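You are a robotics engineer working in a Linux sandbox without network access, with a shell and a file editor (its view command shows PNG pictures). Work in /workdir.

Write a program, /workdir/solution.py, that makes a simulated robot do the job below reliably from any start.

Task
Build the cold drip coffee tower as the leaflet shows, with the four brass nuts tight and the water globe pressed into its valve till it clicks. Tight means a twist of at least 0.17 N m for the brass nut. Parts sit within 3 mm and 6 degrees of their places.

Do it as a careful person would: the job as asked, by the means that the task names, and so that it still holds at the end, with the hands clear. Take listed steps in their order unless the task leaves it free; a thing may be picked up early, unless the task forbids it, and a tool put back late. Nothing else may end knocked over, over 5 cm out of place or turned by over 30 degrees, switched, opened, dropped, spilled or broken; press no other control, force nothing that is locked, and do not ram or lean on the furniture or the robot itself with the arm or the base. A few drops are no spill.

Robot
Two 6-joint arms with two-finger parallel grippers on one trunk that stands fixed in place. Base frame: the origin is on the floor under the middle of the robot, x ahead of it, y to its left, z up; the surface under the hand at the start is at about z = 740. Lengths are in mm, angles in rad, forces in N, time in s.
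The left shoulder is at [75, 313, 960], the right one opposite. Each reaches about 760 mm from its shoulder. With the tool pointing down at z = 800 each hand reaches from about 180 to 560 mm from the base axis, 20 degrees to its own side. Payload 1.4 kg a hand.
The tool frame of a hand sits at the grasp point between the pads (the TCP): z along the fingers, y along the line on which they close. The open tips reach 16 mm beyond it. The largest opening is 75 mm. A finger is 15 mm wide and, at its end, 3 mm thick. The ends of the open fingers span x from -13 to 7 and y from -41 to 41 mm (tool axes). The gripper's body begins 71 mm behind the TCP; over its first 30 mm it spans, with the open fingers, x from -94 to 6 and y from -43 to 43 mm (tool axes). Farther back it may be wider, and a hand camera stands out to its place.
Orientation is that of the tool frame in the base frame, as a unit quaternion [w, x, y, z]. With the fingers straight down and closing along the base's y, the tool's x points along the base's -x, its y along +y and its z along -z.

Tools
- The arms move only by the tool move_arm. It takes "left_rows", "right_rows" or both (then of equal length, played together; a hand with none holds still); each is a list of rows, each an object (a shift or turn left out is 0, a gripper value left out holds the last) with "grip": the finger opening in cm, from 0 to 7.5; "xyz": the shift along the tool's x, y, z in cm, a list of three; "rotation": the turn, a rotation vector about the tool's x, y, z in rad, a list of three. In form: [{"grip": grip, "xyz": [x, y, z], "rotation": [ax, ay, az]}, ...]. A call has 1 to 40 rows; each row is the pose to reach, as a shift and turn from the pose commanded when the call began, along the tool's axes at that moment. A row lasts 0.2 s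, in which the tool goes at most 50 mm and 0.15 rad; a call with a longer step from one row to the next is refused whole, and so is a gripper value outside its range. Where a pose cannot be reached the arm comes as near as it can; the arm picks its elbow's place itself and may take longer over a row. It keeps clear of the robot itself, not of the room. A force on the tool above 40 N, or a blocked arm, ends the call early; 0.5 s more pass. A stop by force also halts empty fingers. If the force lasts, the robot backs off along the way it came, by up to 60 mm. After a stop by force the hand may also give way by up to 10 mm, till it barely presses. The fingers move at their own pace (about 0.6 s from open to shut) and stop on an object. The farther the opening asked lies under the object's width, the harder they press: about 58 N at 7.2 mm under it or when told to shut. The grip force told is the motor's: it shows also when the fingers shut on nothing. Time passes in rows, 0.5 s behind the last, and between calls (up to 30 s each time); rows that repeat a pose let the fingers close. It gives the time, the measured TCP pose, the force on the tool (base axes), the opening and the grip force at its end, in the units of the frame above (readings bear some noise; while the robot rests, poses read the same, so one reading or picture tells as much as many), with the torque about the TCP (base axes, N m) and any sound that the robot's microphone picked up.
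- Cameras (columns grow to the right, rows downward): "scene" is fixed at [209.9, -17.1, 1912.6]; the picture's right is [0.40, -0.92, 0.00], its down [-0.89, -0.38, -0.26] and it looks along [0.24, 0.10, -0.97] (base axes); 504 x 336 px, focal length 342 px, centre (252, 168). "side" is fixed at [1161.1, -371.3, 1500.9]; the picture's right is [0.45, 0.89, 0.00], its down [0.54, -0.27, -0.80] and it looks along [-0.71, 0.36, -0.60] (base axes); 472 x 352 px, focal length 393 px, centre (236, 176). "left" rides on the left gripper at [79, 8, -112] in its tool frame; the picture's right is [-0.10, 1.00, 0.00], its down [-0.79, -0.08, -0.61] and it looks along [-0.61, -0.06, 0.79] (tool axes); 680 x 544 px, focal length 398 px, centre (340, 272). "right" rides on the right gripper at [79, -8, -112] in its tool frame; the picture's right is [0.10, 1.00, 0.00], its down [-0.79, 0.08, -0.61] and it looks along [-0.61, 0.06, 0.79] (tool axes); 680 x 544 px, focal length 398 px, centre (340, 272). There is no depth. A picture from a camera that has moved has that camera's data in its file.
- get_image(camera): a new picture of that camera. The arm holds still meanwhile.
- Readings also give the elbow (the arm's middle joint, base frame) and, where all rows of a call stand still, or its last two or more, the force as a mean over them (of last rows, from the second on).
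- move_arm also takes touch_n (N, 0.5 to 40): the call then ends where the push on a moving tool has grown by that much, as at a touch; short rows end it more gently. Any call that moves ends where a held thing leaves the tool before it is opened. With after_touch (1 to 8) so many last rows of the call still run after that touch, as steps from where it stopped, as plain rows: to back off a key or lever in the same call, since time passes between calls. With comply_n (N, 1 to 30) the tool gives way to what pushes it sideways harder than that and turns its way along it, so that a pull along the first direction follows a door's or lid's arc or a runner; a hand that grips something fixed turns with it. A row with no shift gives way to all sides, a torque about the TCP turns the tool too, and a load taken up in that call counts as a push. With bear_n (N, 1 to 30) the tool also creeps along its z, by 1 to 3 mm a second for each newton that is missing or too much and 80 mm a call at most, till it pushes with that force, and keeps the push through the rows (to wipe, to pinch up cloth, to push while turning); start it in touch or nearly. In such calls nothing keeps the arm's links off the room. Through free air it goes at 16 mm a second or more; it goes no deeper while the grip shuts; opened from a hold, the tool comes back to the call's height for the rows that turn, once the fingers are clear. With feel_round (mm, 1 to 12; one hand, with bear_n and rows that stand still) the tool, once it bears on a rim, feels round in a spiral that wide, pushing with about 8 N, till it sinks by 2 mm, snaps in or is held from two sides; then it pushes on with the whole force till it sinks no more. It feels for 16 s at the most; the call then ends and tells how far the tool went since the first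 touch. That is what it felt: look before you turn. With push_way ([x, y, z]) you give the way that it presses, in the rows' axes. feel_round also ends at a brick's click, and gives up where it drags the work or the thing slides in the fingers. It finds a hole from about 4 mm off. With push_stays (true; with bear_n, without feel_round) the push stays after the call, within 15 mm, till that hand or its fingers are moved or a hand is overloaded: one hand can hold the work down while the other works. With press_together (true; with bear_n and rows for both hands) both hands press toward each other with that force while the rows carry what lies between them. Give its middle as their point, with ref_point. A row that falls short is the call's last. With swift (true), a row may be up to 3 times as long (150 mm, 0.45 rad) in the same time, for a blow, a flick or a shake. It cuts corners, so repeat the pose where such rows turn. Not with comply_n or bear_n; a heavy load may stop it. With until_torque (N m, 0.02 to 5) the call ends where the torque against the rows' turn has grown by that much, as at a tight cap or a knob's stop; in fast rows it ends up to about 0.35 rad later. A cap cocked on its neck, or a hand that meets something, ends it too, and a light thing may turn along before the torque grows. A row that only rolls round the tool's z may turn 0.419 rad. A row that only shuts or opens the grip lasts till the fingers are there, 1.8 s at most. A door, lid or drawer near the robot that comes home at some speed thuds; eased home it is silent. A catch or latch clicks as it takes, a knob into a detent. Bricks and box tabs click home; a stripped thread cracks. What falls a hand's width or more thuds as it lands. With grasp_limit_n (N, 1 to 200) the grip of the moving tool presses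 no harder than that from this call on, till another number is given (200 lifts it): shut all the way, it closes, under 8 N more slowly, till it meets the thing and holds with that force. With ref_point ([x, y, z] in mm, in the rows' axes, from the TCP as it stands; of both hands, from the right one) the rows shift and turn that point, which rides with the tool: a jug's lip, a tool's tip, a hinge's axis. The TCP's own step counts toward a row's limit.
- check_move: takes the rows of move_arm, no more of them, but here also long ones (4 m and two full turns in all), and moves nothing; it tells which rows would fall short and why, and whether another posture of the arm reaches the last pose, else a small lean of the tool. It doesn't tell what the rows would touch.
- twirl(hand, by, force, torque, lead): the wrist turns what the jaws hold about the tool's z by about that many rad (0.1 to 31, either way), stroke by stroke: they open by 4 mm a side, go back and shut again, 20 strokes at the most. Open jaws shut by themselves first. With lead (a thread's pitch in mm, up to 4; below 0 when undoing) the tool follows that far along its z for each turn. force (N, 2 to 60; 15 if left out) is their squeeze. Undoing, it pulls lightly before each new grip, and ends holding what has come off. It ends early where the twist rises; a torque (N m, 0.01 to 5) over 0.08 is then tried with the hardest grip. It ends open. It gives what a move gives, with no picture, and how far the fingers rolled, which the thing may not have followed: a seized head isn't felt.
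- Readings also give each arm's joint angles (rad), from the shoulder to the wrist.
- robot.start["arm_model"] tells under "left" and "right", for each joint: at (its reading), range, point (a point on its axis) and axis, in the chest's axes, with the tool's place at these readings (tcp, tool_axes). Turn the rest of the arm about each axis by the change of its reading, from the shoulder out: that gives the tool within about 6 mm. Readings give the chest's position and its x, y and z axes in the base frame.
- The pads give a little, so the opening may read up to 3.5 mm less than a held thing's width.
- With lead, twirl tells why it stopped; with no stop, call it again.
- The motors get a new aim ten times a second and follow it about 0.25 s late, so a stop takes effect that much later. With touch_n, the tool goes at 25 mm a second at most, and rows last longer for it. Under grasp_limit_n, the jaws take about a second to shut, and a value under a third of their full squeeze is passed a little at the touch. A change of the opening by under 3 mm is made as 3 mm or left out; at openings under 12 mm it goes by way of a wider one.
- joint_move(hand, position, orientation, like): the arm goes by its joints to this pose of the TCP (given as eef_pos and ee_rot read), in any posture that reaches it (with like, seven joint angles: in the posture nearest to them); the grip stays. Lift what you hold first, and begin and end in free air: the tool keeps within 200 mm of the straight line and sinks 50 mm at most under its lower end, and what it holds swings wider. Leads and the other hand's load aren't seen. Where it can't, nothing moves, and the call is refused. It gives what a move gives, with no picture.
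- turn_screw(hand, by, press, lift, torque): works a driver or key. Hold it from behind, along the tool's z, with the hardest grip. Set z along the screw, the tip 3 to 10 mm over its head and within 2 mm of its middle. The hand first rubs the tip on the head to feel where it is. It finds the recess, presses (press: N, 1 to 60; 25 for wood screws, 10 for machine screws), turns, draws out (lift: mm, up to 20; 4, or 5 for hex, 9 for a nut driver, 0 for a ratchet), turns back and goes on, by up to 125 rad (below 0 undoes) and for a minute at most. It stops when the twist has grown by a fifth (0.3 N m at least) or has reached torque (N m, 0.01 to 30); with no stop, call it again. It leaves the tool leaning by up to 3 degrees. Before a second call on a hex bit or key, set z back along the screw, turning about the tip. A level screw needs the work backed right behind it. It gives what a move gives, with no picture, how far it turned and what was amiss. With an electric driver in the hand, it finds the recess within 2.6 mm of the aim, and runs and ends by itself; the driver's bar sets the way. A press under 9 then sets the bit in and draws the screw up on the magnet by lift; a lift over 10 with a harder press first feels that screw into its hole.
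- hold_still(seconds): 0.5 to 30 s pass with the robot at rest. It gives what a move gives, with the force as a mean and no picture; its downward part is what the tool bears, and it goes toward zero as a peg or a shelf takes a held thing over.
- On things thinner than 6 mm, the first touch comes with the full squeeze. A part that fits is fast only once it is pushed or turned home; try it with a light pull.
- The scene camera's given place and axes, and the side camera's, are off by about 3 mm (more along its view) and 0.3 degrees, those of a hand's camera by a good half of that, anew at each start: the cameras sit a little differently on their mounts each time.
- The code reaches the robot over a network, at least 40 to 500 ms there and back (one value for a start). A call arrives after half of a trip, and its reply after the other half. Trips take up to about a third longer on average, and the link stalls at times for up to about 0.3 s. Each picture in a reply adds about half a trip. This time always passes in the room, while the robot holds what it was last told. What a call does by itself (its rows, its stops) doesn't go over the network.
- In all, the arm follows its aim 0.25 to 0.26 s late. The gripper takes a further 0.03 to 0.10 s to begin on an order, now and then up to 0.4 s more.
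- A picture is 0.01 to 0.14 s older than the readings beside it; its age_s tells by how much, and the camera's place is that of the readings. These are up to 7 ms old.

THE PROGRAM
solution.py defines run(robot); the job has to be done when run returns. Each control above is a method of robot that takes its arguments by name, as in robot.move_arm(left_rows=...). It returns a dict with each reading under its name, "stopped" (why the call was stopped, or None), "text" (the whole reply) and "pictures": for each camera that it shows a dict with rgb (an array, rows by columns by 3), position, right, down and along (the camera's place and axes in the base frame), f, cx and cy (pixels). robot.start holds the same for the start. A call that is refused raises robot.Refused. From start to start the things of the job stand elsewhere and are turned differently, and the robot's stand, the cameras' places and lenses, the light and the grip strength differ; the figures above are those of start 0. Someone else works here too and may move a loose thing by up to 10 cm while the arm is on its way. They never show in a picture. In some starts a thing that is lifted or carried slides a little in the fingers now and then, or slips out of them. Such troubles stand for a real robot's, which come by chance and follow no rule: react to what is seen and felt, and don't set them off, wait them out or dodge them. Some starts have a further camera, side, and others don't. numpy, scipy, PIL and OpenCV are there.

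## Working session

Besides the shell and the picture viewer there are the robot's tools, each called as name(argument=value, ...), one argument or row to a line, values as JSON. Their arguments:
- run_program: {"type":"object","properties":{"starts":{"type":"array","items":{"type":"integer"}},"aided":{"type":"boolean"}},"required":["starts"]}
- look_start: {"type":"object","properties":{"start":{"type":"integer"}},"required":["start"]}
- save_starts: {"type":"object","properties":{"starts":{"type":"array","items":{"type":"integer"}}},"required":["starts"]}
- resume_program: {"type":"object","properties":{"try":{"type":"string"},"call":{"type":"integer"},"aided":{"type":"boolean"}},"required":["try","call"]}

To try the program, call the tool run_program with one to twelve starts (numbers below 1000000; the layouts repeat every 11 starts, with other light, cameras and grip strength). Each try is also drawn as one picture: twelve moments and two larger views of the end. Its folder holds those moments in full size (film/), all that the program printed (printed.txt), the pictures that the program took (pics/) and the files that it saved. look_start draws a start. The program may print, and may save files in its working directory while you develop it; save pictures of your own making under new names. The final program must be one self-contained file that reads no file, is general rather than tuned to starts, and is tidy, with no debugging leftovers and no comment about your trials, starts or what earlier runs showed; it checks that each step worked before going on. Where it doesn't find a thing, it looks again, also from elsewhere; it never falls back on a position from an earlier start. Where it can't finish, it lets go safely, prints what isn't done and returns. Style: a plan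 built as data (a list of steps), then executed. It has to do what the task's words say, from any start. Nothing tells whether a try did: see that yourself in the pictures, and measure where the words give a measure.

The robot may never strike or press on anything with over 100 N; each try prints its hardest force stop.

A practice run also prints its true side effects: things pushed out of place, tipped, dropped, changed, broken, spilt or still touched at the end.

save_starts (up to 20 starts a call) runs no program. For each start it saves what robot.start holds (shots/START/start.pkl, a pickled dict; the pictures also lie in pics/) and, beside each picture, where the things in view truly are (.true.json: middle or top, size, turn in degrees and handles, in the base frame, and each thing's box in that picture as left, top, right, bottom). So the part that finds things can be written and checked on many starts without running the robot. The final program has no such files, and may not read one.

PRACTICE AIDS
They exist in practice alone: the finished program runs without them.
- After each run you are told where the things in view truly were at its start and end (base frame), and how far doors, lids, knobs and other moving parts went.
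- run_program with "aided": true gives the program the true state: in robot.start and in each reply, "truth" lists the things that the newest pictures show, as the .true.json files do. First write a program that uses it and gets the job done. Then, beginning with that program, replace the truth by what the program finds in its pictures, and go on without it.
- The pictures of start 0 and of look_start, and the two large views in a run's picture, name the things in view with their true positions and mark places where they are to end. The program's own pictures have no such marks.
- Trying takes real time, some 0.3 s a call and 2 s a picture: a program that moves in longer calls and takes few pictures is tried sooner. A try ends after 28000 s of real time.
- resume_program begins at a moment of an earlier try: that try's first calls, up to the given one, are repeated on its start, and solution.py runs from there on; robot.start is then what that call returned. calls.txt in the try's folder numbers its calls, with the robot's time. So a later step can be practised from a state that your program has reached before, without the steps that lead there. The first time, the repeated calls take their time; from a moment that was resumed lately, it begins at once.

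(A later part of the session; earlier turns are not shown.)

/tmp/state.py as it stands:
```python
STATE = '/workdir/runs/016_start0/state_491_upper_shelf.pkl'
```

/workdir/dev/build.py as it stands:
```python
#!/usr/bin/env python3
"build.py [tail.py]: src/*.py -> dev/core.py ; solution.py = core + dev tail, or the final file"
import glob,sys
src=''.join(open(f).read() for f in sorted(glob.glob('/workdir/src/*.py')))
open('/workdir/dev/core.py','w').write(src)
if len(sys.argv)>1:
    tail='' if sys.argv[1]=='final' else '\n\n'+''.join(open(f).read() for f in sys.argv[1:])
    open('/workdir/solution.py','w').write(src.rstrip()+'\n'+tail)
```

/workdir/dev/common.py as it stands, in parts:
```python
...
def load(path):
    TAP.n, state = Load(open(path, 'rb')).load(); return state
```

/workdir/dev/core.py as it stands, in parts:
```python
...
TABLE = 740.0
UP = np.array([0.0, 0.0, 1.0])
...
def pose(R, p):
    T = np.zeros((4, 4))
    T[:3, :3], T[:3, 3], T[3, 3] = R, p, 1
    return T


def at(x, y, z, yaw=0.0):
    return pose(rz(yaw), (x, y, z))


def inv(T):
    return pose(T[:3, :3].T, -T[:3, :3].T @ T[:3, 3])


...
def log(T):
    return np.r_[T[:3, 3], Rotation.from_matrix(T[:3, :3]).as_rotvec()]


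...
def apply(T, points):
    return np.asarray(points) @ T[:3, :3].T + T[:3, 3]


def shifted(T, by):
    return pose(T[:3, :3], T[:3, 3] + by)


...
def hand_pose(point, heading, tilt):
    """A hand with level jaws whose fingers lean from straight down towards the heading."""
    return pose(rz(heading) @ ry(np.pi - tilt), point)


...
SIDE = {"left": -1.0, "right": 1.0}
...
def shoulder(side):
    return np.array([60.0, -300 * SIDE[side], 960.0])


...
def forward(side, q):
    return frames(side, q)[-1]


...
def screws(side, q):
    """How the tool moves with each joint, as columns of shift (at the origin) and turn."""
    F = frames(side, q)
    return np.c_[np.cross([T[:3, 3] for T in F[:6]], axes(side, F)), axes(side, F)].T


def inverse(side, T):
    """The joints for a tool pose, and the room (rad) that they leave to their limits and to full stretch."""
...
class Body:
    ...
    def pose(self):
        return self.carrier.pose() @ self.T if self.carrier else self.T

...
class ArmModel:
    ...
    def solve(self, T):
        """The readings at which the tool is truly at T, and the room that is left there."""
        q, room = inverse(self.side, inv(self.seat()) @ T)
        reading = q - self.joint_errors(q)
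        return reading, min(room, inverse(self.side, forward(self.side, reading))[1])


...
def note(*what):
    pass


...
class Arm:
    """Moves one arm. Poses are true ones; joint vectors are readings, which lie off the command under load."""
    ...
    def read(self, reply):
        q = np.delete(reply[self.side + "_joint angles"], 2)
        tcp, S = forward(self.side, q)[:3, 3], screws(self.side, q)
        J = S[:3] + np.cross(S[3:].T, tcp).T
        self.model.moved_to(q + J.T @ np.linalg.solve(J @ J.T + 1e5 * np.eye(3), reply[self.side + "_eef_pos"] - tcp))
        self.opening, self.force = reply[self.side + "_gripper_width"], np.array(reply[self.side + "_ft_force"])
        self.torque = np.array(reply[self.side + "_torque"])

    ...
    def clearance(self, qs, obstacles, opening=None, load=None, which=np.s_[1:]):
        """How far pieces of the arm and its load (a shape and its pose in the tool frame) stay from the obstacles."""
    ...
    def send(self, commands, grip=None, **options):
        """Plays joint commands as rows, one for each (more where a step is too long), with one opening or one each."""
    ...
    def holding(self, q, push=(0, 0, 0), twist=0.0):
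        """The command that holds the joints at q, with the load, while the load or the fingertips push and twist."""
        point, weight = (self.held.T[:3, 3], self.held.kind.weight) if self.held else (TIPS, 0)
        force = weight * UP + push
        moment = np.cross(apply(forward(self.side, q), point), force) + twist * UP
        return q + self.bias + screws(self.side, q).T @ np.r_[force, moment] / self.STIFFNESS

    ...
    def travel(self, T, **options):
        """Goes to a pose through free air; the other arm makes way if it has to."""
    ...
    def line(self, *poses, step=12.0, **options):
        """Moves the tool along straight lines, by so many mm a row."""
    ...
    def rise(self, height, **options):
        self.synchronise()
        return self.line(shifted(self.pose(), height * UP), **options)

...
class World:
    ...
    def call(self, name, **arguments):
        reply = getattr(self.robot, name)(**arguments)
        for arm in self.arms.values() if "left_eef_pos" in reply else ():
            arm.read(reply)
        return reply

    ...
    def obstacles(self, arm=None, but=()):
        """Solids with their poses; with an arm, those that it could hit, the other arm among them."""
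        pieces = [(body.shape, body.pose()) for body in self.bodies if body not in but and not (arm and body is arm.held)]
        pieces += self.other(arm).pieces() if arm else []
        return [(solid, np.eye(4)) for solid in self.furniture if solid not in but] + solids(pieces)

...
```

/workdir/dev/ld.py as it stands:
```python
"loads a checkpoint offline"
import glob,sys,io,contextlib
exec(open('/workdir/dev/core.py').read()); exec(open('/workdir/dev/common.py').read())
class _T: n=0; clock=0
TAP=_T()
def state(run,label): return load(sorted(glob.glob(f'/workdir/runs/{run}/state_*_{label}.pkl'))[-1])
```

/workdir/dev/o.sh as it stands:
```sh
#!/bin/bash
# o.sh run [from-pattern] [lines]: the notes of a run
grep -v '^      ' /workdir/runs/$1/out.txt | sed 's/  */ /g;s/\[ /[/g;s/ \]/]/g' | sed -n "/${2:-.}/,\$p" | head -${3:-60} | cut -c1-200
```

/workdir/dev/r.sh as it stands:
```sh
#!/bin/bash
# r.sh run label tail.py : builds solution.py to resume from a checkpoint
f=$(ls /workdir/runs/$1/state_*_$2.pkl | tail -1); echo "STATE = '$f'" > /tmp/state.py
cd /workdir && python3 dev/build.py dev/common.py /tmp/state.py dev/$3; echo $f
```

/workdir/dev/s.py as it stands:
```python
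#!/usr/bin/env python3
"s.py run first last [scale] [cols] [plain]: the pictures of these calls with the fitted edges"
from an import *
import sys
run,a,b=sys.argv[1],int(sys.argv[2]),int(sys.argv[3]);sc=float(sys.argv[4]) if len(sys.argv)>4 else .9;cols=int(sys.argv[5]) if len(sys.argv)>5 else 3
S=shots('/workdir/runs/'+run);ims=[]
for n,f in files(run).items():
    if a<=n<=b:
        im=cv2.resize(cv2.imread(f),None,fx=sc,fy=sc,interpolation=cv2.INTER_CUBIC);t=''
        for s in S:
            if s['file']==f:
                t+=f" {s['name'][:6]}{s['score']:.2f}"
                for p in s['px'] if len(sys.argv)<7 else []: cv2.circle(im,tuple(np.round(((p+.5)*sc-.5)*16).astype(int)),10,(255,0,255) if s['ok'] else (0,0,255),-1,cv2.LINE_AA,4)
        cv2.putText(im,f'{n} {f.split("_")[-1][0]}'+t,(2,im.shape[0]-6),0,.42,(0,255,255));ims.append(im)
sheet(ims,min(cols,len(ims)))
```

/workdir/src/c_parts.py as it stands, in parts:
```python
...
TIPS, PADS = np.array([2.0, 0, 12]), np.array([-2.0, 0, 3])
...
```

```bash
cd /workdir; dev/o.sh 019_start0 . 200 | sed 's/ None \[\]//'
```

```text
[491 t0] fit nut right 0.61 44.0
[496 t989] pick miss [1.59 -0.08 -1.42] [-0.07 0.4 -0.19]
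[498 t993] closed 22.3 [-0.78 -0.76 0.3] [0.17 -0.16 -0.22]
[499 t995] lifted 22.3 [0.4 0.1 -2.8]
[510 t1025] aligned [0.38 0.86 -0.08] [0.22 0.02 -0.35]
[511 t1026] gap [-0.66 -0.16 0.52] [-0.06 -0.04 -0.09] [2.6 0.8 0.8]
[512 t1029] gap [-0.14 -0.12 -0.37] [0.06 -0.03 0.05] [-3.2 -2.3 -3.4]
[513 t1030] gap [-0.05 -0.34 0.02] [-0.02 -0.01 0.12] [-2.2 -2. -2.5]
[517 t1033] placed nut [-0.37 -0.31 -0.16] [0.06 -0.02 -0.02]
[517 t1033] swing right 51.0 0.95
[519 t1036] thread [-0.04 0.04 128.39] [-2.22 0.07 25.43]
[527 t1078] thread [-0.02 0.04 126.32] [-0.13 0.03 0.43]
[533 t1116] thread [0.02 0.01 124.28] [0.05 -1.23 -0.13]
[539 t1155] thread [0.08 -0.04 122.37] [0.29 -0.31 0.85]
[542 t1171] thread [0.05 -0.02 121.83] [0.19 0.18 0.46]
[546 t1178] twist 0.52 0.23 [5.6 1.4 2.7] 22.9
[547 t1179] twist 0.47 0.38 [7.2 1.5 2.6] 22.9
[548 t1180] twist 0.42 0.33 [2.8 0.7 1.3] 22.7
[549 t1181] twist 0.37 0.35 [4.4 1.1 1.4] 22.7
[550 t1182] twist 0.32 0.26 [1.3 -1.6 -0.5] 22.3
[551 t1183] twist 0.27 0.27 [6.2 2. 3.2] 22.3
[552 t1184] twist 0.22 0.43 [6.4 2.3 3.1] 22.1
[553 t1185] twist 0.17 0.37 [1.8 -0.3 -0.5] 22.1
[554 t1186] twist 0.12 0.48 [5.7 1.7 2.6] 22.1
[563 t1201] twist 0.55 0.23 [6.4 0.7 2.6] 22.7
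[564 t1202] twist 0.5 0.27 [6.3 1.9 3.2] 22.7
[565 t1203] twist 0.45 0.22 [5.6 1. 2.3] 22.7
[566 t1204] twist 0.4 0.28 [5.8 1.5 1.9] 22.7
[567 t1205] twist 0.35 0.3 [5.5 1.2 1.] 22.7
[568 t1206] twist 0.3 0.32 [6.3 1.4 1.6] 22.7
[569 t1207] twist 0.25 0.28 [6.7 2. 2.7] 22.7
[570 t1208] twist 0.2 0.25 [4.5 2.1 1.6] 22.7
[571 t1209] twist 0.15 0.24 [2.4 -0.7 0.8] 22.7
[572 t1210] twist 0.1 0.34 [9.1 3.2 4.8] 22.7
[573 t1211] twist 0.05 0.24 [4.7 1. 1.] 22.7
[574 t1212] twist -0.0 0.26 [4.1 1.9 2.6] 22.7
[575 t1213] twist -0.05 0.25 [-1. -2. -0.3] 22.7
[576 t1214] twist -0.1 0.35 [-2.8 -3.1 -0.2] 22.7
[577 t1215] twist -0.15 0.33 [-3.9 -4.1 0.4] 22.7
[578 t1216] twist -0.2 0.37 [-0.6 -0.8 0.5] 22.7
[579 t1217] twist -0.25 0.44 [-3. -4.5 0.2] 22.7
[580 t1218] twist -0.3 0.47 [-3.5 -3.8 0.4] 22.7
[581 t1219] twist -0.35 0.41 [-4.1 -5.5 0.6] 22.7
[582 t1220] twist -0.4 0.42 [-4. -4.5 -0.7] 22.7
[583 t1221] twist -0.45 0.43 [-2.9 -4.3 -0.1] 22.7
[584 t1222] twist -0.5 0.38 [-1.7 -3. 0.3] 22.7
[585 t1223] twist -0.55 0.56 [-6.9 -9.4 -0.1] 22.9
[589 t1231] fit valve right 0.86 65.0
[594 t1241] pick miss [-1.83 1.53 0.47] [-0.24 -0.09 -0.33]
[597 t1247] closed 45.4 [-0.44 1.55 0.64] [-0.14 0.05 -0.03]
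[598 t1250] lifted 45.4 [-0.8 -0.5 -4.3]
[607 t1267] aligned [-0.35 -1.76 -1.42] [-0.4 0.08 0.37]
[609 t1274] gap [-0.8 1.06 1.86] [0.38 0.05 0.03] [1.2 -1. 1.1]
[610 t1276] gap [1.01 0.25 0.14] [-0.04 -0.03 -0.17] [0.2 -0.5 -0.7]
[611 t1277] gap [1.13 0.57 0.79] [0.12 -0.17 -0.22] [0.8 1. -1.]
[615 t1280] placed valve [0.4 -0.39 0.01] [0.1 0.1 0.03]
[615 t1280] fit globe right 0.58 72.0
[620 t1290] pick miss [-0. -0.82 -1.22] [0.03 -0.03 -0.04]
[624 t1299] closed 50.9 [-1.77 -1.21 1.34] [0.08 -0.45 0.12]
[625 t1302] lifted 50.9 [-0.7 0.6 -4.3]
[634 t1317] aligned [-0.97 0.24 1.45] [0.14 0.02 0.11]
[638 t1328] gap [-0.85 1.7 6.48] [0.96 0.07 0.12] [5.8 3.9 3.]
[639 t1330] gap [-0.47 1.3 5.76] [0.44 -0.01 0.01] [0. 0.8 -1.7]
[639 t1330] gap [-0.47 1.3 5.76] [0.44 -0.01 0.01] [0. 0.8 -1.7]
[640 t1333] gap [0.45 1.17 5.37] [0.4 0.04 -0.03] [2.1 2.5 4.2]
[640 t1333] gap [0.45 1.17 5.37] [0.4 0.04 -0.03] [2.1 2.5 4.2]
[641 t1334] gap [-0.5 1.68 6.35] [0.6 -0.1 0.08] [2.4 2.1 2.2]
[642 t1335] press 3 [0.4 -0.1 -0.2] [0.04 -0.09 -0.02] [-0.44 -0.13 -1.37] [-0.09 0.22 0.16] 50.6
[643 t1336] press 6 [1.1 1.3 6.2] [0.04 -0.06 -0.01] [-0.43 0.01 -2.54] [-0.2 0.4 0.08] 50.6
[644 t1338] press 9 [-0.9 0.2 6.5] [0.12 -0.16 -0.02] [-0.87 -0.28 -3.99] [-0.16 0.7 0.12] 50.6
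[645 t1339] press 12 [1.4 1. 11.3] [0.14 -0.21 -0.07] [-1.81 -0.33 -6.03] [-0.24 1.17 0.18] 50.6
[646 t1341] press 15 [-0.1 -0.6 1.4] [0.17 -0.23 0.03] [0.12 0.37 -1.03] [-0.18 0.05 -0.04] 50.8 stopped in row 4 (right hand): the arm was blocked; the commanded pose is now the measured one ['stops 
[652 t1347] placed globe [-0.13 1.01 5.77] [0.46 -0.08 0.09]
[652 t1347] fit lid right 0.67 52.0
[657 t1357] pick miss [-0.36 -0.03 0.23] [0.02 0.02 0.15]
[658 t1358] closed 14.8 [-0.72 -0. 0.2] [-0.07 -0.04 0.17]
[659 t1360] lifted 14.8 [-0.1 0. -3.3]
[668 t1378] aligned [-0.13 -0.05 -0.72] [-0.13 -0.09 -0.17]
[669 t1380] gap [0.58 -0.23 0.34] [-0.1 -0.09 -0.11] [4.1 2.5 5.1]
[670 t1382] gap [0.78 -0.64 -0.11] [-0.22 -0.11 -0.] [3.3 2.5 3.7]
[671 t1383] gap [1.32 -0.64 0.62] [-0.23 -0.06 -0.05] [-3.7 -2.5 -4.9]
[675 t1386] placed lid [0.54 -0.66 0.01] [0.11 0.02 0.01]
```

```bash
cd /workdir/dev; export OMP_NUM_THREADS=1; python3 - <<'EOF'
import pickle
L=pickle.load(open('/workdir/runs/019_start0/log.pkl','rb'))
for n,name,k,r in L:
    d=[t for t in r.get('truth',[]) if 'nut' in t['name'] and t['centre'][2]>1000]
    p=[t['yaw'] for t in r.get('truth',[]) if t['name']=='pale pillar' and t['centre'][0]>480]
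    if 517<n<590 and d and p: print(n,(d[0]['centre'][2],d[0]['yaw'],p[0],d[0]['yaw']-p[0]),r.get('right_grip_force'),end=' | ')
print()
for n,name,k,r in L:
    extra=[l for l in r['text'].split('\n') if not any(l.startswith(p) for p in ('clock','left','right','chest','taken'))]
    if extra or r['stopped']: print(n,name,r['stopped'],extra)
    if 634<n<653: print('  ',n,name,[(t['name'][:12],t['centre'],t['tilt']) for t in r['truth'] if any(k in t['name'] for k in ('valve','globe')) or t['name']=='tower shelf' and t['centre'][2]>1000])
print([t for t in L[-1][3]['truth'] if any(k in t['name'] for k in ('valve','globe'))])
EOF
python3 s.py 019_start0 630 675 .75 3
```

```text
   635 move_arm [('tower shelf', [415.0, 10.0, 1011.0], 0), ('brass drip v', [416.0, 8.0, 1014.0], 0), ('globe lid', [520.0, -346.0, 756.0], 0)]
   636 move_arm [('tower shelf', [415.0, 10.0, 1011.0], 0), ('brass drip v', [416.0, 8.0, 1014.0], 0), ('globe lid', [520.0, -346.0, 756.0], 0)]
   637 move_arm [('tower shelf', [415.0, 10.0, 1011.0], 0), ('brass drip v', [416.0, 8.0, 1014.0], 0), ('globe lid', [520.0, -346.0, 756.0], 0)]
   638 move_arm [('tower shelf', [415.0, 10.0, 1011.0], 0), ('brass drip v', [416.0, 8.0, 1014.0], 0), ('globe lid', [520.0, -346.0, 756.0], 0)]
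   639 move_arm [('tower shelf', [415.0, 10.0, 1011.0], 0), ('brass drip v', [416.0, 8.0, 1014.0], 0), ('globe lid', [520.0, -346.0, 756.0], 0)]
   640 move_arm [('tower shelf', [415.0, 10.0, 1011.0], 0), ('brass drip v', [416.0, 8.0, 1014.0], 0), ('globe lid', [520.0, -346.0, 756.0], 0)]
   641 move_arm [('tower shelf', [415.0, 10.0, 1011.0], 0), ('brass drip v', [416.0, 8.0, 1014.0], 0), ('globe lid', [520.0, -346.0, 756.0], 0)]
   642 move_arm [('tower shelf', [415.0, 10.0, 1011.0], 0), ('brass drip v', [416.0, 8.0, 1014.0], 0), ('globe lid', [520.0, -346.0, 756.0], 0)]
   643 move_arm [('tower shelf', [415.0, 10.0, 1011.0], 0), ('brass drip v', [416.0, 8.0, 1014.0], 0), ('globe lid', [520.0, -346.0, 756.0], 0)]
   644 move_arm [('tower shelf', [415.0, 10.0, 1011.0], 0), ('brass drip v', [416.0, 8.0, 1014.0], 0), ('globe lid', [520.0, -346.0, 756.0], 0)]
   645 move_arm [('tower shelf', [415.0, 10.0, 1011.0], 0), ('brass drip v', [416.0, 8.0, 1014.0], 0), ('globe lid', [520.0, -346.0, 756.0], 0)]
646 move_arm stopped in row 4 (right hand): the arm was blocked; the commanded pose is now the measured one ['stops so far: 1', 'stopped in row 4 (right hand): the arm was blocked; the commanded pose is now the measured one']
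   646 move_arm [('tower shelf', [415.0, 10.0, 1011.0], 0), ('brass drip v', [416.0, 8.0, 1014.0], 0), ('globe lid', [520.0, -346.0, 756.0], 0)]
647 joint_move None ['stops so far: 1']
   647 joint_move [('tower shelf', [416.0, 10.0, 1011.0], 0), ('brass drip v', [417.0, 8.0, 1014.0], 0), ('globe lid', [520.0, -346.0, 756.0], 0)]
648 move_arm None ['stops so far: 1']
   648 move_arm [('tower shelf', [416.0, 10.0, 1011.0], 0), ('brass drip v', [417.0, 8.0, 1014.0], 0), ('globe lid', [520.0, -346.0, 756.0], 0)]
649 move_arm None ['stops so far: 1']
   649 move_arm [('tower shelf', [416.0, 10.0, 1011.0], 0), ('brass drip v', [417.0, 8.0, 1014.0], 0), ('globe lid', [520.0, -346.0, 756.0], 0)]
650 move_arm None ['stops so far: 1']
   650 move_arm [('tower shelf', [416.0, 10.0, 1011.0], 0), ('brass drip v', [417.0, 8.0, 1014.0], 0), ('globe lid', [520.0, -346.0, 756.0], 0)]
   651 get_image [('tower shelf', [416.0, 10.0, 1011.0], 0), ('brass drip v', [417.0, 8.0, 1014.0], 0), ('globe lid', [520.0, -346.0, 756.0], 0)]
   652 get_image [('tower shelf', [416.0, 10.0, 1011.0], 0), ('brass drip v', [417.0, 8.0, 1014.0], 0), ('globe lid', [520.0, -346.0, 756.0], 0)]
653 move_arm None ['stops so far: 1']
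655 move_arm None ['stops so far: 1']
657 move_arm None ['stops so far: 1']
658 move_arm None ['stops so far: 1']
659 move_arm None ['stops so far: 1']
660 move_arm None ['stops so far: 1']
662 move_arm None ['stops so far: 1']
664 move_arm None ['stops so far: 1']
665 move_arm None ['stops so far: 1']
666 move_arm None ['stops so far: 1']
669 move_arm None ['stops so far: 1']
670 move_arm None ['stops so far: 1']
671 move_arm None ['stops so far: 1']
672 move_arm None ['stops so far: 1']
673 move_arm None ['stops so far: 1']
[{'name': 'brass drip valve', 'centre': [417.0, 8.0, 1014.0], 'size': [54.0, 50.0, 50.0], 'yaw': -58.0, 'tilt': 0, 'foot_top_z': [989.0, 1039.0]}, {'name': 'globe lid', 'centre': [415.0, 10.0, 1136.0], 'size': [56.0, 56.0, 32.0], 'yaw': -31.0, 'tilt': 0, 'foot_top_z': [1120.0, 1152.0]}]
```

View /workdir/v/a.png

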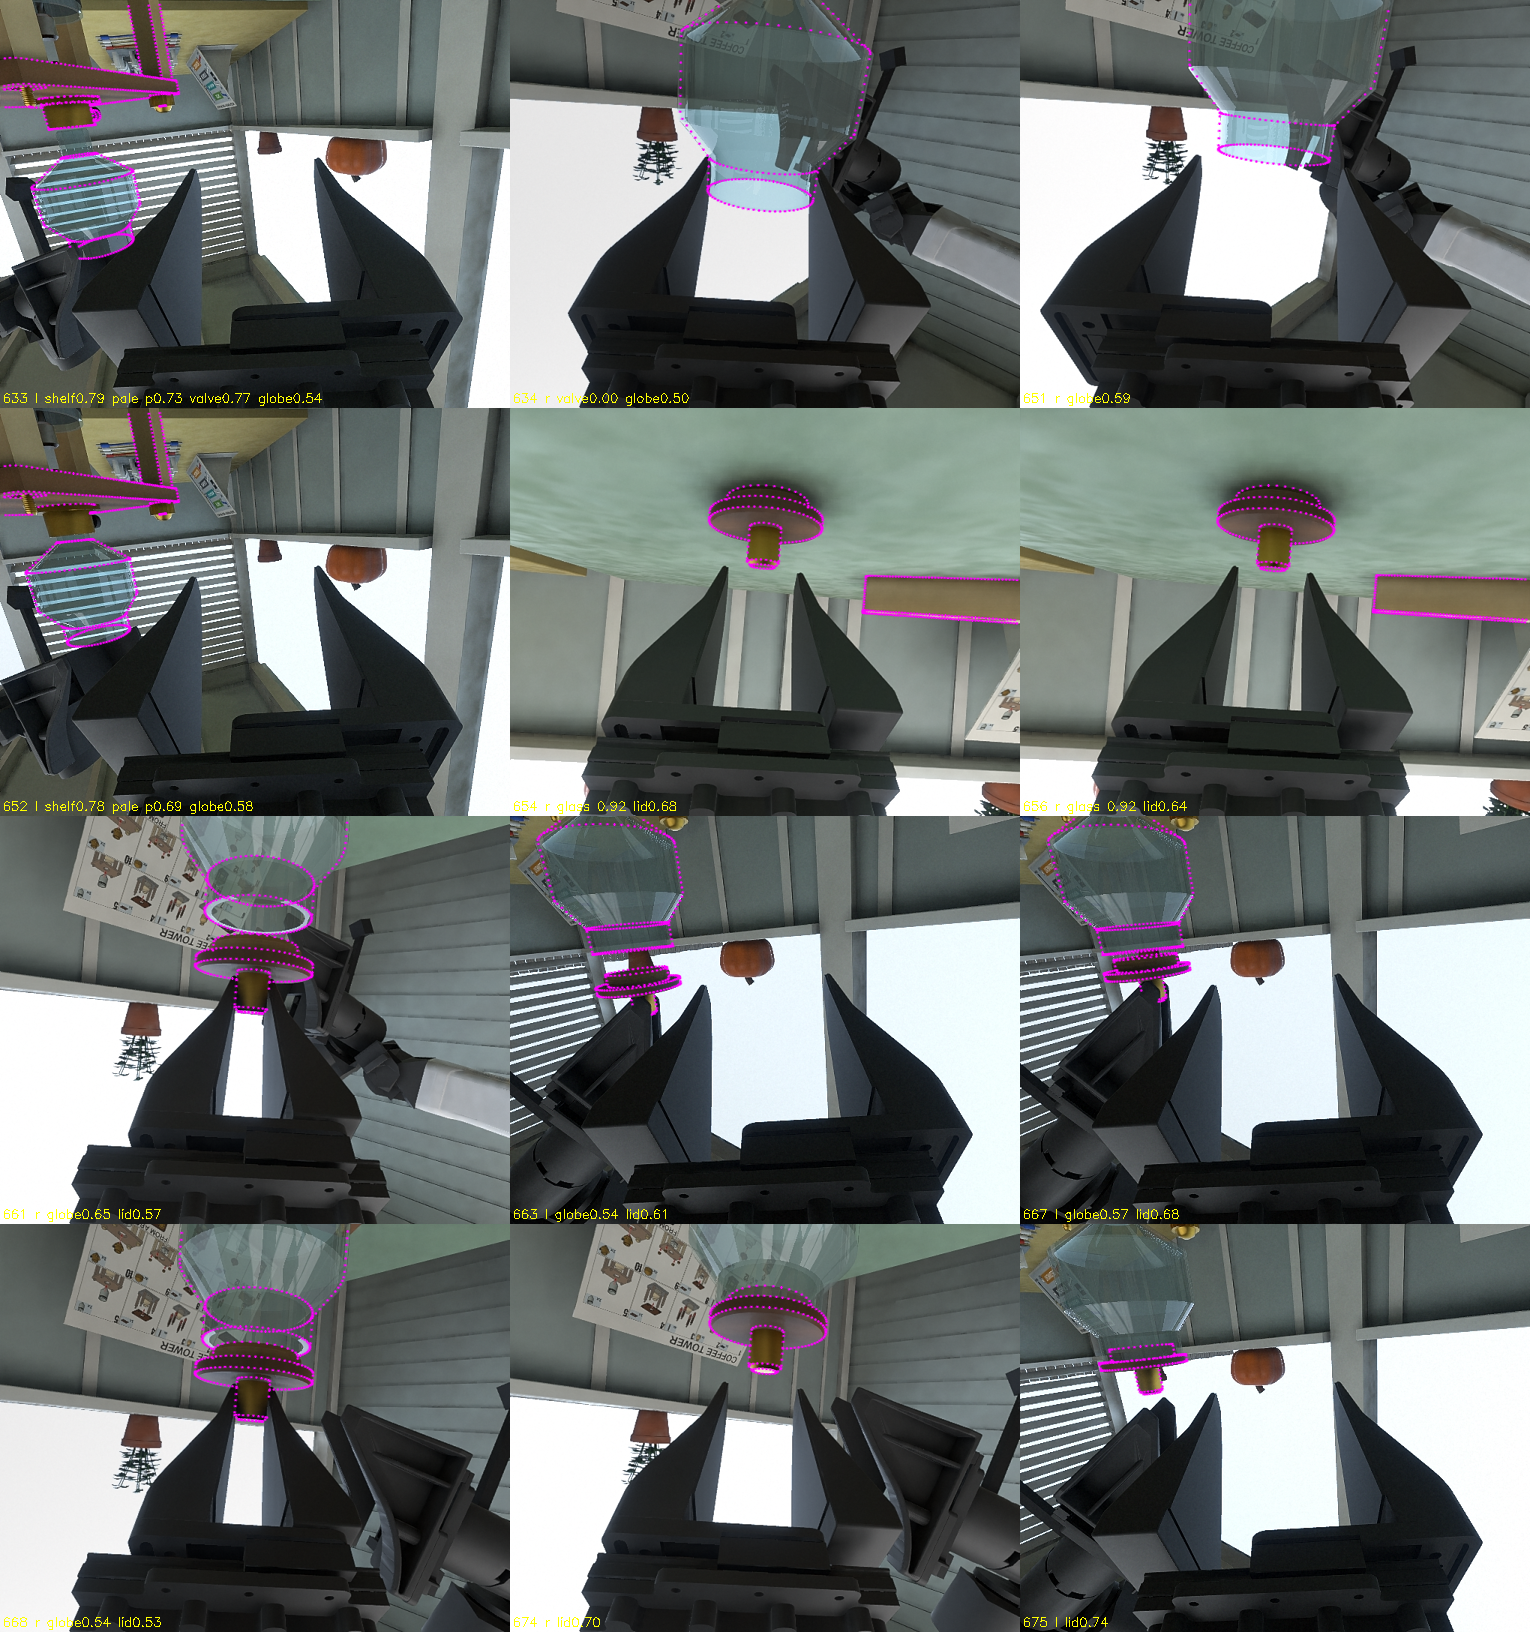

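```bash
cd /workdir/dev; export OMP_NUM_THREADS=1; cat > t.py <<'EOF'
exec(open('ld.py').read())
L=pickle.load(open('/workdir/runs/019_start0/log.pkl','rb'))
for n,name,k,r in L:
    d=[t for t in r.get('truth',[]) if 'nut' in t['name'] and t['centre'][2]>1000]
    if n in (545,554,557,562,585,588): print(n,d,r.get('right_grip_force'),[t['yaw'] for t in r.get('truth',[]) if t['name']=='pale pillar'])
R={e[0]:e for e in L}
q=np.delete(R[641][3]['right_joint angles'],2); print(q)
w,done=state('019_start0','globe'); arm=w.arms['right']
for f in (12,14.25,15):
    c=arm.holding(q,-f*UP)-arm.bias; x=log(inv(forward('right',q))@forward('right',c)); print(f,c-q,np.linalg.norm(x[:3]),np.linalg.norm(x[3:]))
top=apply(done['globe'].pose(),(0,0,80)); print(top)
for side in SIDE:
  rad=np.arctan2(*(top-shoulder(side))[1::-1])
  for tilt in (30,37,44,51,58,72,80,90,100):
    out=[]
    for h in (0,30,50,60,70,80):
        T=hand_pose(top,rad+np.radians(h),np.radians(tilt))@at(*-TIPS); q,room=inverse(side,T)
        if room<.05: out.append('   -   '*3); continue
        d=screws(side,q).T@np.r_[-UP,np.cross(top,-UP)]/Arm.STIFFNESS*25; x=log(inv(T)@forward(side,q+d))
        out.append(f'{np.linalg.norm(x[:3]):4.0f} {np.linalg.norm(x[3:]):.2f} {np.abs(d).max():.2f} {inverse(side,forward(side,q+d))[1]:5.2f}')
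    print(side,tilt,' | '.join(out))
EOF
python3 t.py
```

```text
545 [] 57.9 [-148.0, -148.0, -150.0, -148.0]
554 [] 58.1 [-153.0, -150.0, -157.0, -151.0]
557 [] 0.1 [-148.0, -148.0, -151.0, -148.0]
562 [] 57.8 [-148.0, -148.0, -150.0, -148.0]
585 [] 58.3 [-154.0, -151.0, -157.0, -151.0]
588 [] 0.0 [-148.0, -148.0, -150.0, -148.0]
[ 0.66 -0.09  1.82  0.13  1.4  -0.07]
12 [0.   0.07 0.07 0.27 0.01 0.  ] 119.56224952480977 0.4115311041065713
14.25 [0.   0.08 0.09 0.32 0.01 0.  ] 140.6262156356689 0.48869167408698927
15 [0.   0.08 0.09 0.34 0.01 0.  ] 147.53664088147693 0.5144117254175034
[ 412.07    2.72 1124.68]
left 30    -      -      -    |    -      -      -    |    -      -      -    |    -      -      -    |    -      -      -    |    -      -      -   
left 37    -      -      -    |    -      -      -    |    -      -      -    |    -      -      -    |    -      -      -    |    -      -      -   
left 44  139 0.61 0.36  0.09 |  121 0.54 0.29 -0.04 |    -      -      -    |    -      -      -    |    -      -      -    |    -      -      -   
left 51  164 0.68 0.42  0.28 |  141 0.60 0.34  0.17 |  112 0.49 0.22 -0.15 |    -      -      -    |    -      -      -    |    -      -      -   
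left 58  188 0.75 0.47  0.45 |  158 0.66 0.39  0.36 |  126 0.53 0.24  0.08 |    -      -      -    |    -      -      -    |    -      -      -   
left 72  230 0.85 0.56  0.80 |  184 0.73 0.45  0.79 |  141 0.58 0.28  0.55 |  131 0.51 0.33  0.20 |    -      -      -    |    -      -      -   
left 80  249 0.89 0.60  0.87 |  192 0.75 0.48  0.84 |  142 0.58 0.31  0.53 |  135 0.52 0.31  0.51 |    -      -      -    |    -      -      -   
left 90  267 0.92 0.63  0.67 |  196 0.76 0.49  0.73 |  130 0.57 0.33  0.29 |  106 0.48 0.24  0.10 |    -      -      -    |    -      -      -   
left 100  274 0.93 0.64  0.52 |  193 0.76 0.49  0.65 |  128 0.58 0.30  0.10 |    -      -      -    |    -      -      -    |    -      -      -   
right 30    -      -      -    |    -      -      -    |    -      -      -    |    -      -      -    |    -      -      -    |    -      -      -   
right 37    -      -      -    |    -      -      -    |    -      -      -    |    -      -      -    |    -      -      -    |    -      -      -   
right 44  139 0.61 0.36  0.09 |  122 0.54 0.30 -0.06 |    -      -      -    |    -      -      -    |    -      -      -    |    -      -      -   
right 51  164 0.68 0.42  0.27 |  142 0.61 0.34  0.17 |    -      -      -    |    -      -      -    |    -      -      -    |    -      -      -   
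right 58  189 0.75 0.47  0.45 |  159 0.66 0.39  0.36 |  126 0.53 0.24  0.08 |    -      -      -    |    -      -      -    |    -      -      -   
right 72  231 0.85 0.56  0.80 |  185 0.73 0.45  0.79 |  143 0.58 0.28  0.55 |  132 0.51 0.33  0.19 |    -      -      -    |    -      -      -   
right 80  250 0.89 0.60  0.88 |  193 0.75 0.48  0.84 |  143 0.58 0.31  0.54 |  135 0.52 0.31  0.51 |    -      -      -    |    -      -      -   
right 90  267 0.93 0.63  0.69 |  197 0.77 0.49  0.73 |  131 0.57 0.33  0.29 |  108 0.48 0.24  0.10 |    -      -      -    |    -      -      -   
right 100  274 0.93 0.64  0.53 |  194 0.76 0.49  0.65 |  129 0.58 0.30  0.10 |    -      -      -    |    -      -      -    |    -      -      -   
```

```bash
cd /workdir
cat > dev/x8.py <<'EOF'
def st(arm, tag, start):
    r = TAP.log[-1][3]; x = log(inv(forward(arm.side, arm.q)) @ forward(arm.side, CMD[0]))
    note(tag, 'F', arm.force, 'dev', np.linalg.norm(x[:3]), np.linalg.norm(x[3:]), np.abs(CMD[0] - arm.q).max(), 'moved', (arm.pose() - start)[:3, 3], np.degrees(log(inv(start) @ arm.pose())[3:]), (r['stopped'] or '')[:60],
         [l for l in r['text'].split('\n') if not l.startswith(('clock', 'left', 'right', 'chest', 'stop'))])
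CMD = [None]
@guarded
def run(robot):
    w, done = load(STATE); arm = w.arms['right']
    for tilt, h, mode in ((25, 0, 'ff'), (42, 0, 'ff'), (58, 0, 'ff'), (58, 50, 'ff'), (42, 0, 'bear'), (58, 0, 'mixed')):
        p = np.array([520, -230, TABLE + 7.]); rad = np.arctan2(*(p - shoulder('right'))[1::-1])
        T = hand_pose(p, rad + np.radians(h), np.radians(tilt)) @ at(*-TIPS)
        note('-----', tilt, h, mode, arm.model.solve(T)[1], arm.clearance([arm.model.solve(T)[0]], w.obstacles(arm), 0, which=np.s_[1:4]))
        try:
            arm.travel(shifted(T, 40 * UP), grip=0); arm.line(T, step=6); arm.send([arm.holding(arm.q, -3 * UP)] * 3)
            q, start = arm.q, arm.pose()
            for f in {'ff': range(10, 37, 2), 'bear': (), 'mixed': (8, 13)}[mode]:
                CMD[0] = arm.holding(q, -f * UP); r = arm.send(np.linspace(arm.command, CMD[0], 4)[1:]); st(arm, f, start)
                if r['stopped'] or np.linalg.norm((arm.pose() - start)[:3, 3]) > 40: break
            if mode != 'ff':
                for k in range(3):
                    CMD[0] = arm.command; way = (forward('right', arm.command)[:3, :3].T @ -UP).tolist()
                    r = w.call('move_arm', right_rows=[{'xyz': [0, 0, 0]}] * 15, bear_n=24, push_way=way, push_stays=(mode == 'bear')); st(arm, 'bear', start); arm.in_step = False
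                    if r['stopped']: break
            arm.rise(40)
        except Exception as e: note(repr(e)); arm.in_step = False; arm.rise(40)
EOF
dev/r.sh 016_start0 upper_shelf x8.py
```

```text
/workdir/runs/016_start0/state_491_upper_shelf.pkl
```

resume_program(
  try="016_start0",
  call=491,
  aided=true,
)

```text
start 0: the program ran to its end; ended at 1095 s after 70 calls; force stops 0; side effects: tower lower0 on the floor; picture: runs/020_start0/film.png
truly, at the start (base frame, mm): stone tower base middle [507.0, 21.0, 754.0], turned -82.0 degrees; amber carafe middle [440.0, -147.0, 785.0], turned -102.0 degrees; dark pillar middle [390.0, 399.0, 825.0], turned -94.0 degrees; pale pillar middle [440.0, 396.0, 825.0], turned -94.0 degrees; dark pillar middle [386.0, 349.0, 825.0], turned -94.0 degrees; pale pillar middle [436.0, 346.0, 825.0], turned -94.0 degrees; dark pillar middle [383.0, 300.0, 825.0], turned -94.0 degrees; pale pillar middle [433.0, 296.0, 825.0], turned -94.0 degrees; dark pillar middle [379.0, 250.0, 825.0], turned -94.0 degrees; pale pillar middle [429.0, 246.0, 825.0], turned -94.0 degrees; tower shelf middle [635.0, 226.0, 746.0], turned -2.0 degrees; tower shelf middle [584.0, 385.0, 746.0], turned -7.0 degrees; glass grounds cup middle [659.0, -15.0, 796.0], turned -68.0 degrees; white filter disc middle [544.0, -144.0, 778.0], turned -71.0 degrees; brass drip valve middle [691.0, -90.0, 777.0], turned -68.0 degrees; globe lid middle [520.0, -346.0, 756.0], turned -79.0 degrees
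truly, at the end (base frame, mm): stone tower base middle [416.0, 11.0, 754.0], turned -57.0 degrees; amber carafe middle [416.0, 10.0, 808.0], turned -70.0 degrees; pale pillar middle [339.0, 45.0, 961.0], turned -146.0 degrees; dark pillar middle [417.0, -73.0, 829.0], turned -147.0 degrees; pale pillar middle [417.0, -73.0, 961.0], turned -147.0 degrees; dark pillar middle [416.0, 94.0, 829.0], turned -147.0 degrees; pale pillar middle [492.0, -24.0, 961.0], turned -147.0 degrees; dark pillar middle [492.0, -24.0, 829.0], turned -147.0 degrees; pale pillar middle [416.0, 94.0, 961.0], turned -147.0 degrees; tower shelf middle [416.0, 10.0, 889.0], turned -57.0 degrees; tower shelf middle [416.0, 10.0, 1011.0], turned -57.0 degrees; glass grounds cup middle [416.0, 11.0, 911.0], turned -39.0 degrees; brass drip valve middle [690.0, -90.0, 777.0], turned -67.0 degrees; globe lid middle [520.0, -346.0, 756.0], turned -79.0 degrees; brass nut middle [417.0, 156.0, 748.0], turned -74.0 degrees; brass nut middle [419.0, -243.0, 748.0], turned -110.0 degrees
calls 561 clock 1095.1 real 203
```

```bash
cd /workdir; dev/o.sh 020_start0 . 200 | sed 's/ \[\]//'
```

```text
[491 t0] ----- 25 0 ff 1.06 [59.82]
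[495 t989] 10 F [3.3 0.1 9.] dev 53.39 0.16 0.07 moved [-0.71 -0.16 -1.16] [-0.09 0.18 -0.09]
[496 t990] 12 F [-0.6 -0.4 10.6] dev 63.06 0.18 0.08 moved [-1.42 -1.06 -1.9] [0.05 0.47 -0.04]
[497 t992] 14 F [-0.3 -1.1 13.5] dev 73.22 0.21 0.09 moved [-1.78 -0.29 -2.51] [-0.09 0.55 -0.09]
[498 t993] 16 F [0.4 0.2 15.] dev 83.02 0.24 0.11 moved [-2.48 -0.36 -2.95] [-0. 0.71 -0.13]
[499 t994] 18 F [1. -0.1 16.8] dev 93.02 0.27 0.11 moved [-2.95 -0.38 -3.23] [-0. 0.94 -0.13]
[500 t995] 20 F [-0.5 1.4 19.] dev 102.61 0.3 0.13 moved [-3.38 -1.34 -3.91] [-0.03 0.96 -0.01]
[501 t996] 22 F [0.3 -0.5 20.1] dev 110.95 0.33 0.14 moved [-5.03 -1.44 -5.06] [-0.04 1.25 -0.02]
[502 t998] 24 F [-2.4 -1. 22.6] dev 119.88 0.36 0.15 moved [-6.11 -0.48 -6.1] [0. 1.53 -0.19]
[503 t999] 26 F [0.6 0.2 24.9] dev 129.33 0.39 0.17 moved [-6.41 -1.54 -6.69] [0.04 1.61 -0.07]
[504 t1000] 28 F [2.5 -0.2 25.1] dev 138.54 0.42 0.18 moved [-7.07 -0.71 -7.53] [-0.11 1.68 -0.13]
[505 t1001] 30 F [2.7 -0.4 25.5] dev 144.84 0.44 0.2 moved [-8.88 -1.85 -11.34] [-0.05 2.19 -0.04]
[506 t1002] 32 F [3.8 1.4 28.3] dev 154.13 0.47 0.21 moved [-9.31 -1.5 -11.96] [0.02 2.24 -0.12]
[507 t1003] 34 F [3.3 -0.4 29.2] dev 163.5 0.5 0.23 moved [-9.68 -0.61 -12.51] [-0.1 2.36 -0.08]
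[508 t1005] 36 F [-0.3 0.2 7.5] dev 187.68 0.57 0.25 moved [0.26 -0.39 -0.74] [-0.07 -0.04 -0.04] stopped in row 3 (right hand): the arm was blocked (hand on
[510 t1007] ----- 42 0 ff 0.97 [24.1]
[514 t1014] 10 F [-1. -0.5 7.5] dev 71.03 0.22 0.13 moved [-2.01 -0.25 -1.97] [-0. 0.55 -0.01]
[515 t1015] 12 F [0.2 -0.3 9.2] dev 84.45 0.26 0.16 moved [-2.84 -0.37 -3.] [0. 0.79 -0.02]
[516 t1016] 14 F [-1.3 0.1 12.] dev 98.14 0.3 0.18 moved [-3.38 -0.74 -3.71] [0.01 0.96 0.02]
[517 t1018] 16 F [-2.5 0.1 13.9] dev 112.04 0.35 0.21 moved [-3.92 0.25 -4.15] [-0.06 1.04 -0.1]
[518 t1019] 18 F [-0.7 0.5 1.3] dev 137.98 0.44 0.27 moved [5.11 0.29 3.25] [0.01 -1.31 0.07] stopped in row 3 (right hand): the arm was blocked (hand on
[520 t1022] ----- 58 0 ff 0.59 [-9.02]
[524 t1028] 10 F [3.6 0.5 11.1] dev 79.59 0.24 0.15 moved [-4.7 -0.57 -6.26] [-0.06 1.99 0.1]
[525 t1030] 12 F [3.4 0.3 13.2] dev 93.74 0.29 0.18 moved [-6.62 -1.26 -8.83] [-0.04 2.72 0.]
[526 t1031] 14 F [2.8 1.5 13.5] dev 109.01 0.34 0.21 moved [-8.03 -0.97 -10.32] [-0.07 3.12 0.08]
[527 t1032] 16 F [1.3 -0.5 1.5] dev 138.34 0.44 0.29 moved [-0.04 -0.3 -0.93] [0.03 0.59 0.02] stopped in row 3 (right hand): the arm was blocked (hand on
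[529 t1035] ----- 58 50 ff 0.67 [-9.04]
[533 t1042] 10 F [-4.4 3.3 10.8] dev 56.03 0.18 0.09 moved [-1.79 -3.12 -6.66] [0.69 1.95 0.57]
[534 t1044] 12 F [0. 1.1 13.3] dev 68.02 0.22 0.11 moved [-2.14 -3.14 -7.07] [0.7 2.02 0.72]
[535 t1045] 14 F [-0.3 1.4 12.9] dev 79.38 0.25 0.12 moved [-3.09 -3.05 -7.72] [0.61 2.22 0.9]
[536 t1046] 16 F [3.3 0.9 15.5] dev 91.08 0.29 0.14 moved [-3.5 -3.33 -8.33] [0.61 2.26 0.98]
[537 t1047] 18 F [-0.4 1.4 17.6] dev 102.84 0.33 0.16 moved [-3.78 -3.47 -8.96] [0.56 2.32 0.96]
[538 t1048] 20 F [0.2 1.7 18.] dev 113.75 0.37 0.18 moved [-4.9 -3.51 -9.87] [0.51 2.51 1.24]
[539 t1049] 22 F [-0.4 2.1 20.] dev 123.63 0.41 0.2 moved [-6.7 -3.41 -11.5] [0.35 2.66 1.35]
[540 t1050] 24 F [1.5 1.1 22.7] dev 135.37 0.45 0.22 moved [-6.95 -3.61 -11.93] [0.4 2.77 1.5]
[541 t1052] 26 F [1. 0.8 3.5] dev 157.68 0.52 0.26 moved [-0.62 -1.48 -3.99] [0.66 1.35 0.4] stopped in row 3 (right hand): the arm was blocked (hand on
[543 t1054] ----- 42 0 bear 0.97 [24.1]
[547 t1065] bear F [-17.5 -4. 26.] dev 19.49 0.06 0.05 moved [-0.15 0.04 -2.44] [-0.01 0.04 -0.01]
[548 t1068] bear F [-18.1 -3.7 26.] dev 19.6 0.06 0.05 moved [-0.06 -0.02 -2.36] [0. 0.02 -0.]
[549 t1072] bear F [-17.9 -3. 26.5] dev 19.6 0.06 0.05 moved [-0.06 -0.02 -2.36] [0. 0.02 -0.]
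[551 t1074] ----- 58 0 mixed 0.59 [-9.02]
[555 t1081] 8 F [4.4 -0.4 9.1] dev 64.1 0.2 0.12 moved [-3.45 -0.01 -4.71] [-0.03 1.49 -0.07]
[556 t1082] 13 F [3.2 0.2 13.1] dev 101.04 0.31 0.19 moved [-7.5 -1.73 -9.84] [0.05 3.07 -0.]
[557 t1086] bear F [-2.7 -0.1 26.2] dev 101.5 0.31 0.19 moved [-6.61 -1.51 -10.18] [0.04 2.9 -0.]
[558 t1089] bear F [-3.2 -0.6 25.4] dev 101.5 0.31 0.19 moved [-6.61 -1.51 -10.18] [0.04 2.9 -0.]
[559 t1093] bear F [-2. 0.3 26.] dev 101.5 0.31 0.19 moved [-6.61 -1.51 -10.18] [0.04 2.9 -0.]
```

```bash
cd /workdir; python3 - <<'EOF'
import pickle
for n,name,k,r in pickle.load(open('/workdir/runs/020_start0/log.pkl','rb')):
    if r['stopped']: print(r['stopped'])
EOF
cat > dev/x8.py <<'EOF'
def st(arm, tag, start):
    r = TAP.log[-1][3]; x = log(inv(forward(arm.side, arm.q)) @ forward(arm.side, CMD[0]))
    note(tag, 'F', arm.force, 'dev', np.linalg.norm(x[:3]), np.linalg.norm(x[3:]), np.abs(CMD[0] - arm.q).max(), 'moved', (arm.pose() - start)[:3, 3], np.degrees(log(inv(start) @ arm.pose())[3:]), (r['stopped'] or '')[:60],
         [l for l in r['text'].split('\n') if not l.startswith(('clock', 'left', 'right', 'chest', 'stop'))])
CMD = [None]
@guarded
def run(robot):
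    w, done = load(STATE); arm = w.arms['right']
    for tilt, h, mode in ((47, 0, 'bear'), (47, 0, 'stays'), (47, 0, 'once'), (47, 0, 'plain'), (47, 0, 'slow')):
        p = np.array([520, -230, TABLE + 7.]); rad = np.arctan2(*(p - shoulder('right'))[1::-1])
        T = hand_pose(p, rad + np.radians(h), np.radians(tilt)) @ at(*-TIPS)
        note('-----', tilt, h, mode, arm.model.solve(T)[1], arm.clearance([arm.model.solve(T)[0]], w.obstacles(arm), 0, which=np.s_[1:4]))
        try:
            arm.travel(shifted(T, 20 * UP), grip=0); arm.line(T, step=6); arm.send([arm.holding(arm.q, -3 * UP)] * 3)
            q, start = arm.q, arm.pose()
            for f in {'bear': range(8, 31, 4), 'stays': range(8, 31, 4), 'once': (12, 26), 'plain': (12, 26), 'slow': (12, 26)}[mode]:
                way = (forward('right', arm.command)[:3, :3].T @ -UP).tolist()
                o = {} if mode in ('plain', 'slow') else dict(bear_n=f - 3, push_way=way, push_stays=mode == 'stays')
                CMD[0] = arm.holding(q, -f * UP); r = arm.send(np.linspace(arm.command, CMD[0], 13 if mode == 'slow' else 5)[1:], **o); st(arm, f, start)
                if r['stopped'] or np.linalg.norm((arm.pose() - start)[:3, 3]) > 40: break
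            arm.in_step = False; arm.rise(20)
        except Exception as e: note(repr(e)); arm.in_step = False; arm.rise(40)
EOF
dev/r.sh 016_start0 upper_shelf x8.py
```

```text
stopped in row 3 (right hand): the arm was blocked (hand on something outside); the commanded pose is now the measured one
stopped in row 3 (right hand): the arm was blocked (hand on something outside); the commanded pose is now the measured one
stopped in row 3 (right hand): the arm was blocked (hand on something outside); the commanded pose is now the measured one
stopped in row 3 (right hand): the arm was blocked (hand on something outside); the commanded pose is now the measured one
/workdir/runs/016_start0/state_491_upper_shelf.pkl
```

resume_program(
  try="016_start0",
  call=491,
  aided=true,
)

```text
start 0: the program ran to its end; ended at 1039 s after 39 calls; force stops 0; side effects: tower lower0 on the floor; picture: runs/021_start0/film.png
truly, at the start (base frame, mm): stone tower base middle [507.0, 21.0, 754.0], turned -82.0 degrees; amber carafe middle [440.0, -147.0, 785.0], turned -102.0 degrees; dark pillar middle [390.0, 399.0, 825.0], turned -94.0 degrees; pale pillar middle [440.0, 396.0, 825.0], turned -94.0 degrees; dark pillar middle [386.0, 349.0, 825.0], turned -94.0 degrees; pale pillar middle [436.0, 346.0, 825.0], turned -94.0 degrees; dark pillar middle [383.0, 300.0, 825.0], turned -94.0 degrees; pale pillar middle [433.0, 296.0, 825.0], turned -94.0 degrees; dark pillar middle [379.0, 250.0, 825.0], turned -94.0 degrees; pale pillar middle [429.0, 246.0, 825.0], turned -94.0 degrees; tower shelf middle [635.0, 226.0, 746.0], turned -2.0 degrees; tower shelf middle [584.0, 385.0, 746.0], turned -7.0 degrees; glass grounds cup middle [659.0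, -15.0, 796.0], turned -68.0 degrees; white filter disc middle [544.0, -144.0, 778.0], turned -71.0 degrees; brass drip valve middle [691.0, -90.0, 777.0], turned -68.0 degrees; globe lid middle [520.0, -346.0, 756.0], turned -79.0 degrees
truly, at the end (base frame, mm): stone tower base middle [416.0, 11.0, 754.0], turned -57.0 degrees; amber carafe middle [416.0, 10.0, 808.0], turned -70.0 degrees; pale pillar middle [339.0, 45.0, 961.0], turned -146.0 degrees; dark pillar middle [417.0, -73.0, 829.0], turned -147.0 degrees; pale pillar middle [417.0, -73.0, 961.0], turned -147.0 degrees; dark pillar middle [416.0, 94.0, 829.0], turned -147.0 degrees; pale pillar middle [492.0, -24.0, 961.0], turned -147.0 degrees; dark pillar middle [492.0, -24.0, 829.0], turned -147.0 degrees; pale pillar middle [416.0, 94.0, 961.0], turned -147.0 degrees; tower shelf middle [416.0, 10.0, 889.0], turned -57.0 degrees; tower shelf middle [416.0, 10.0, 1011.0], turned -57.0 degrees; glass grounds cup middle [416.0, 11.0, 911.0], turned -39.0 degrees; brass drip valve middle [690.0, -90.0, 777.0], turned -67.0 degrees; globe lid middle [520.0, -346.0, 756.0], turned -79.0 degrees; brass nut middle [417.0, 156.0, 748.0], turned -74.0 degrees; brass nut middle [419.0, -243.0, 748.0], turned -110.0 degrees
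calls 530 clock 1038.5 real 103
```

```bash
cd /workdir; dev/o.sh 021_start0 . 200 | sed 's/ \[\]//'
```

```text
[491 t0] ----- 47 0 bear 0.88 [21.48]
[495 t988] 8 F [-0.5 0.5 11.8] dev 61.43 0.2 0.14 moved [-1.26 -0.76 -1.83] [0.04 -0.02 0.05]
[496 t990] 12 F [-1.7 0.4 14.3] dev 90.48 0.29 0.19 moved [-2.82 -1.41 -3.63] [0.02 0.52 0.05]
[497 t991] 16 F [-1.6 -1.8 17.6] dev 120.08 0.38 0.25 moved [-4. 0.32 -4.71] [-0.08 0.8 -0.09]
[498 t993] 20 F [-1.6 0.4 1.8] dev 158.84 0.52 0.34 moved [1.88 -0.39 1.8] [0.04 -1.2 0.01] stopped in row 4 (right hand): the arm was blocked (hand on
[500 t995] ----- 47 0 stays 0.88 [21.48]
[504 t1001] 8 F [-0.4 -1.1 12.] dev 62.07 0.19 0.12 moved [-1.13 -0.4 -1.86] [0. 0.37 0.03]
[505 t1002] 12 F [-1.3 0.6 13.8] dev 91.51 0.28 0.18 moved [-2.52 -0.91 -3.36] [0. 0.89 0.06]
[506 t1003] 16 F [-3.5 0.3 16.6] dev 120.57 0.38 0.23 moved [-3.92 -0.18 -4.87] [-0.08 1.33 -0.03]
[507 t1005] 20 F [0.2 -0.2 1.8] dev 161.45 0.51 0.32 moved [3.62 0.07 2.68] [0.03 -0.73 0.06] stopped in row 4 (right hand): the arm was blocked (hand on
[509 t1007] ----- 47 0 once 0.88 [21.48]
[513 t1013] 12 F [-3.4 -0.5 16.5] dev 91.42 0.29 0.18 moved [-2.09 -0.29 -3.41] [0.01 0.6 0.11]
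[514 t1015] 26 F [-3.5 -0.3 3.5] dev 201.95 0.67 0.44 moved [1.26 0.49 0.32] [-0.05 -1.16 -0.] stopped in row 4 (right hand): the arm was blocked (hand on
[516 t1017] ----- 47 0 plain 0.88 [21.48]
[520 t1022] 12 F [1.2 -0.7 12.1] dev 90.2 0.28 0.18 moved [-2.8 0.15 -3.55] [-0.09 0.78 0.08]
[521 t1024] 26 F [-7.4 -2.9 8.9] dev 200.14 0.66 0.44 moved [0.3 0.16 -0.13] [0.04 -1.07 -0.02] stopped in row 4 (right hand): the arm was blocked (hand on
[523 t1026] ----- 47 0 slow 0.88 [21.48]
[527 t1033] 12 F [-0.1 0.3 10.7] dev 91.1 0.28 0.17 moved [-2.75 -0.37 -3.12] [-0.1 1.03 0.14]
[528 t1037] 26 F [-7.3 -2. 9.2] dev 201.13 0.66 0.43 moved [0.55 0.17 0.16] [-0.02 -0.74 0.] stopped in row 12 (right hand): the arm was blocked (hand on
```

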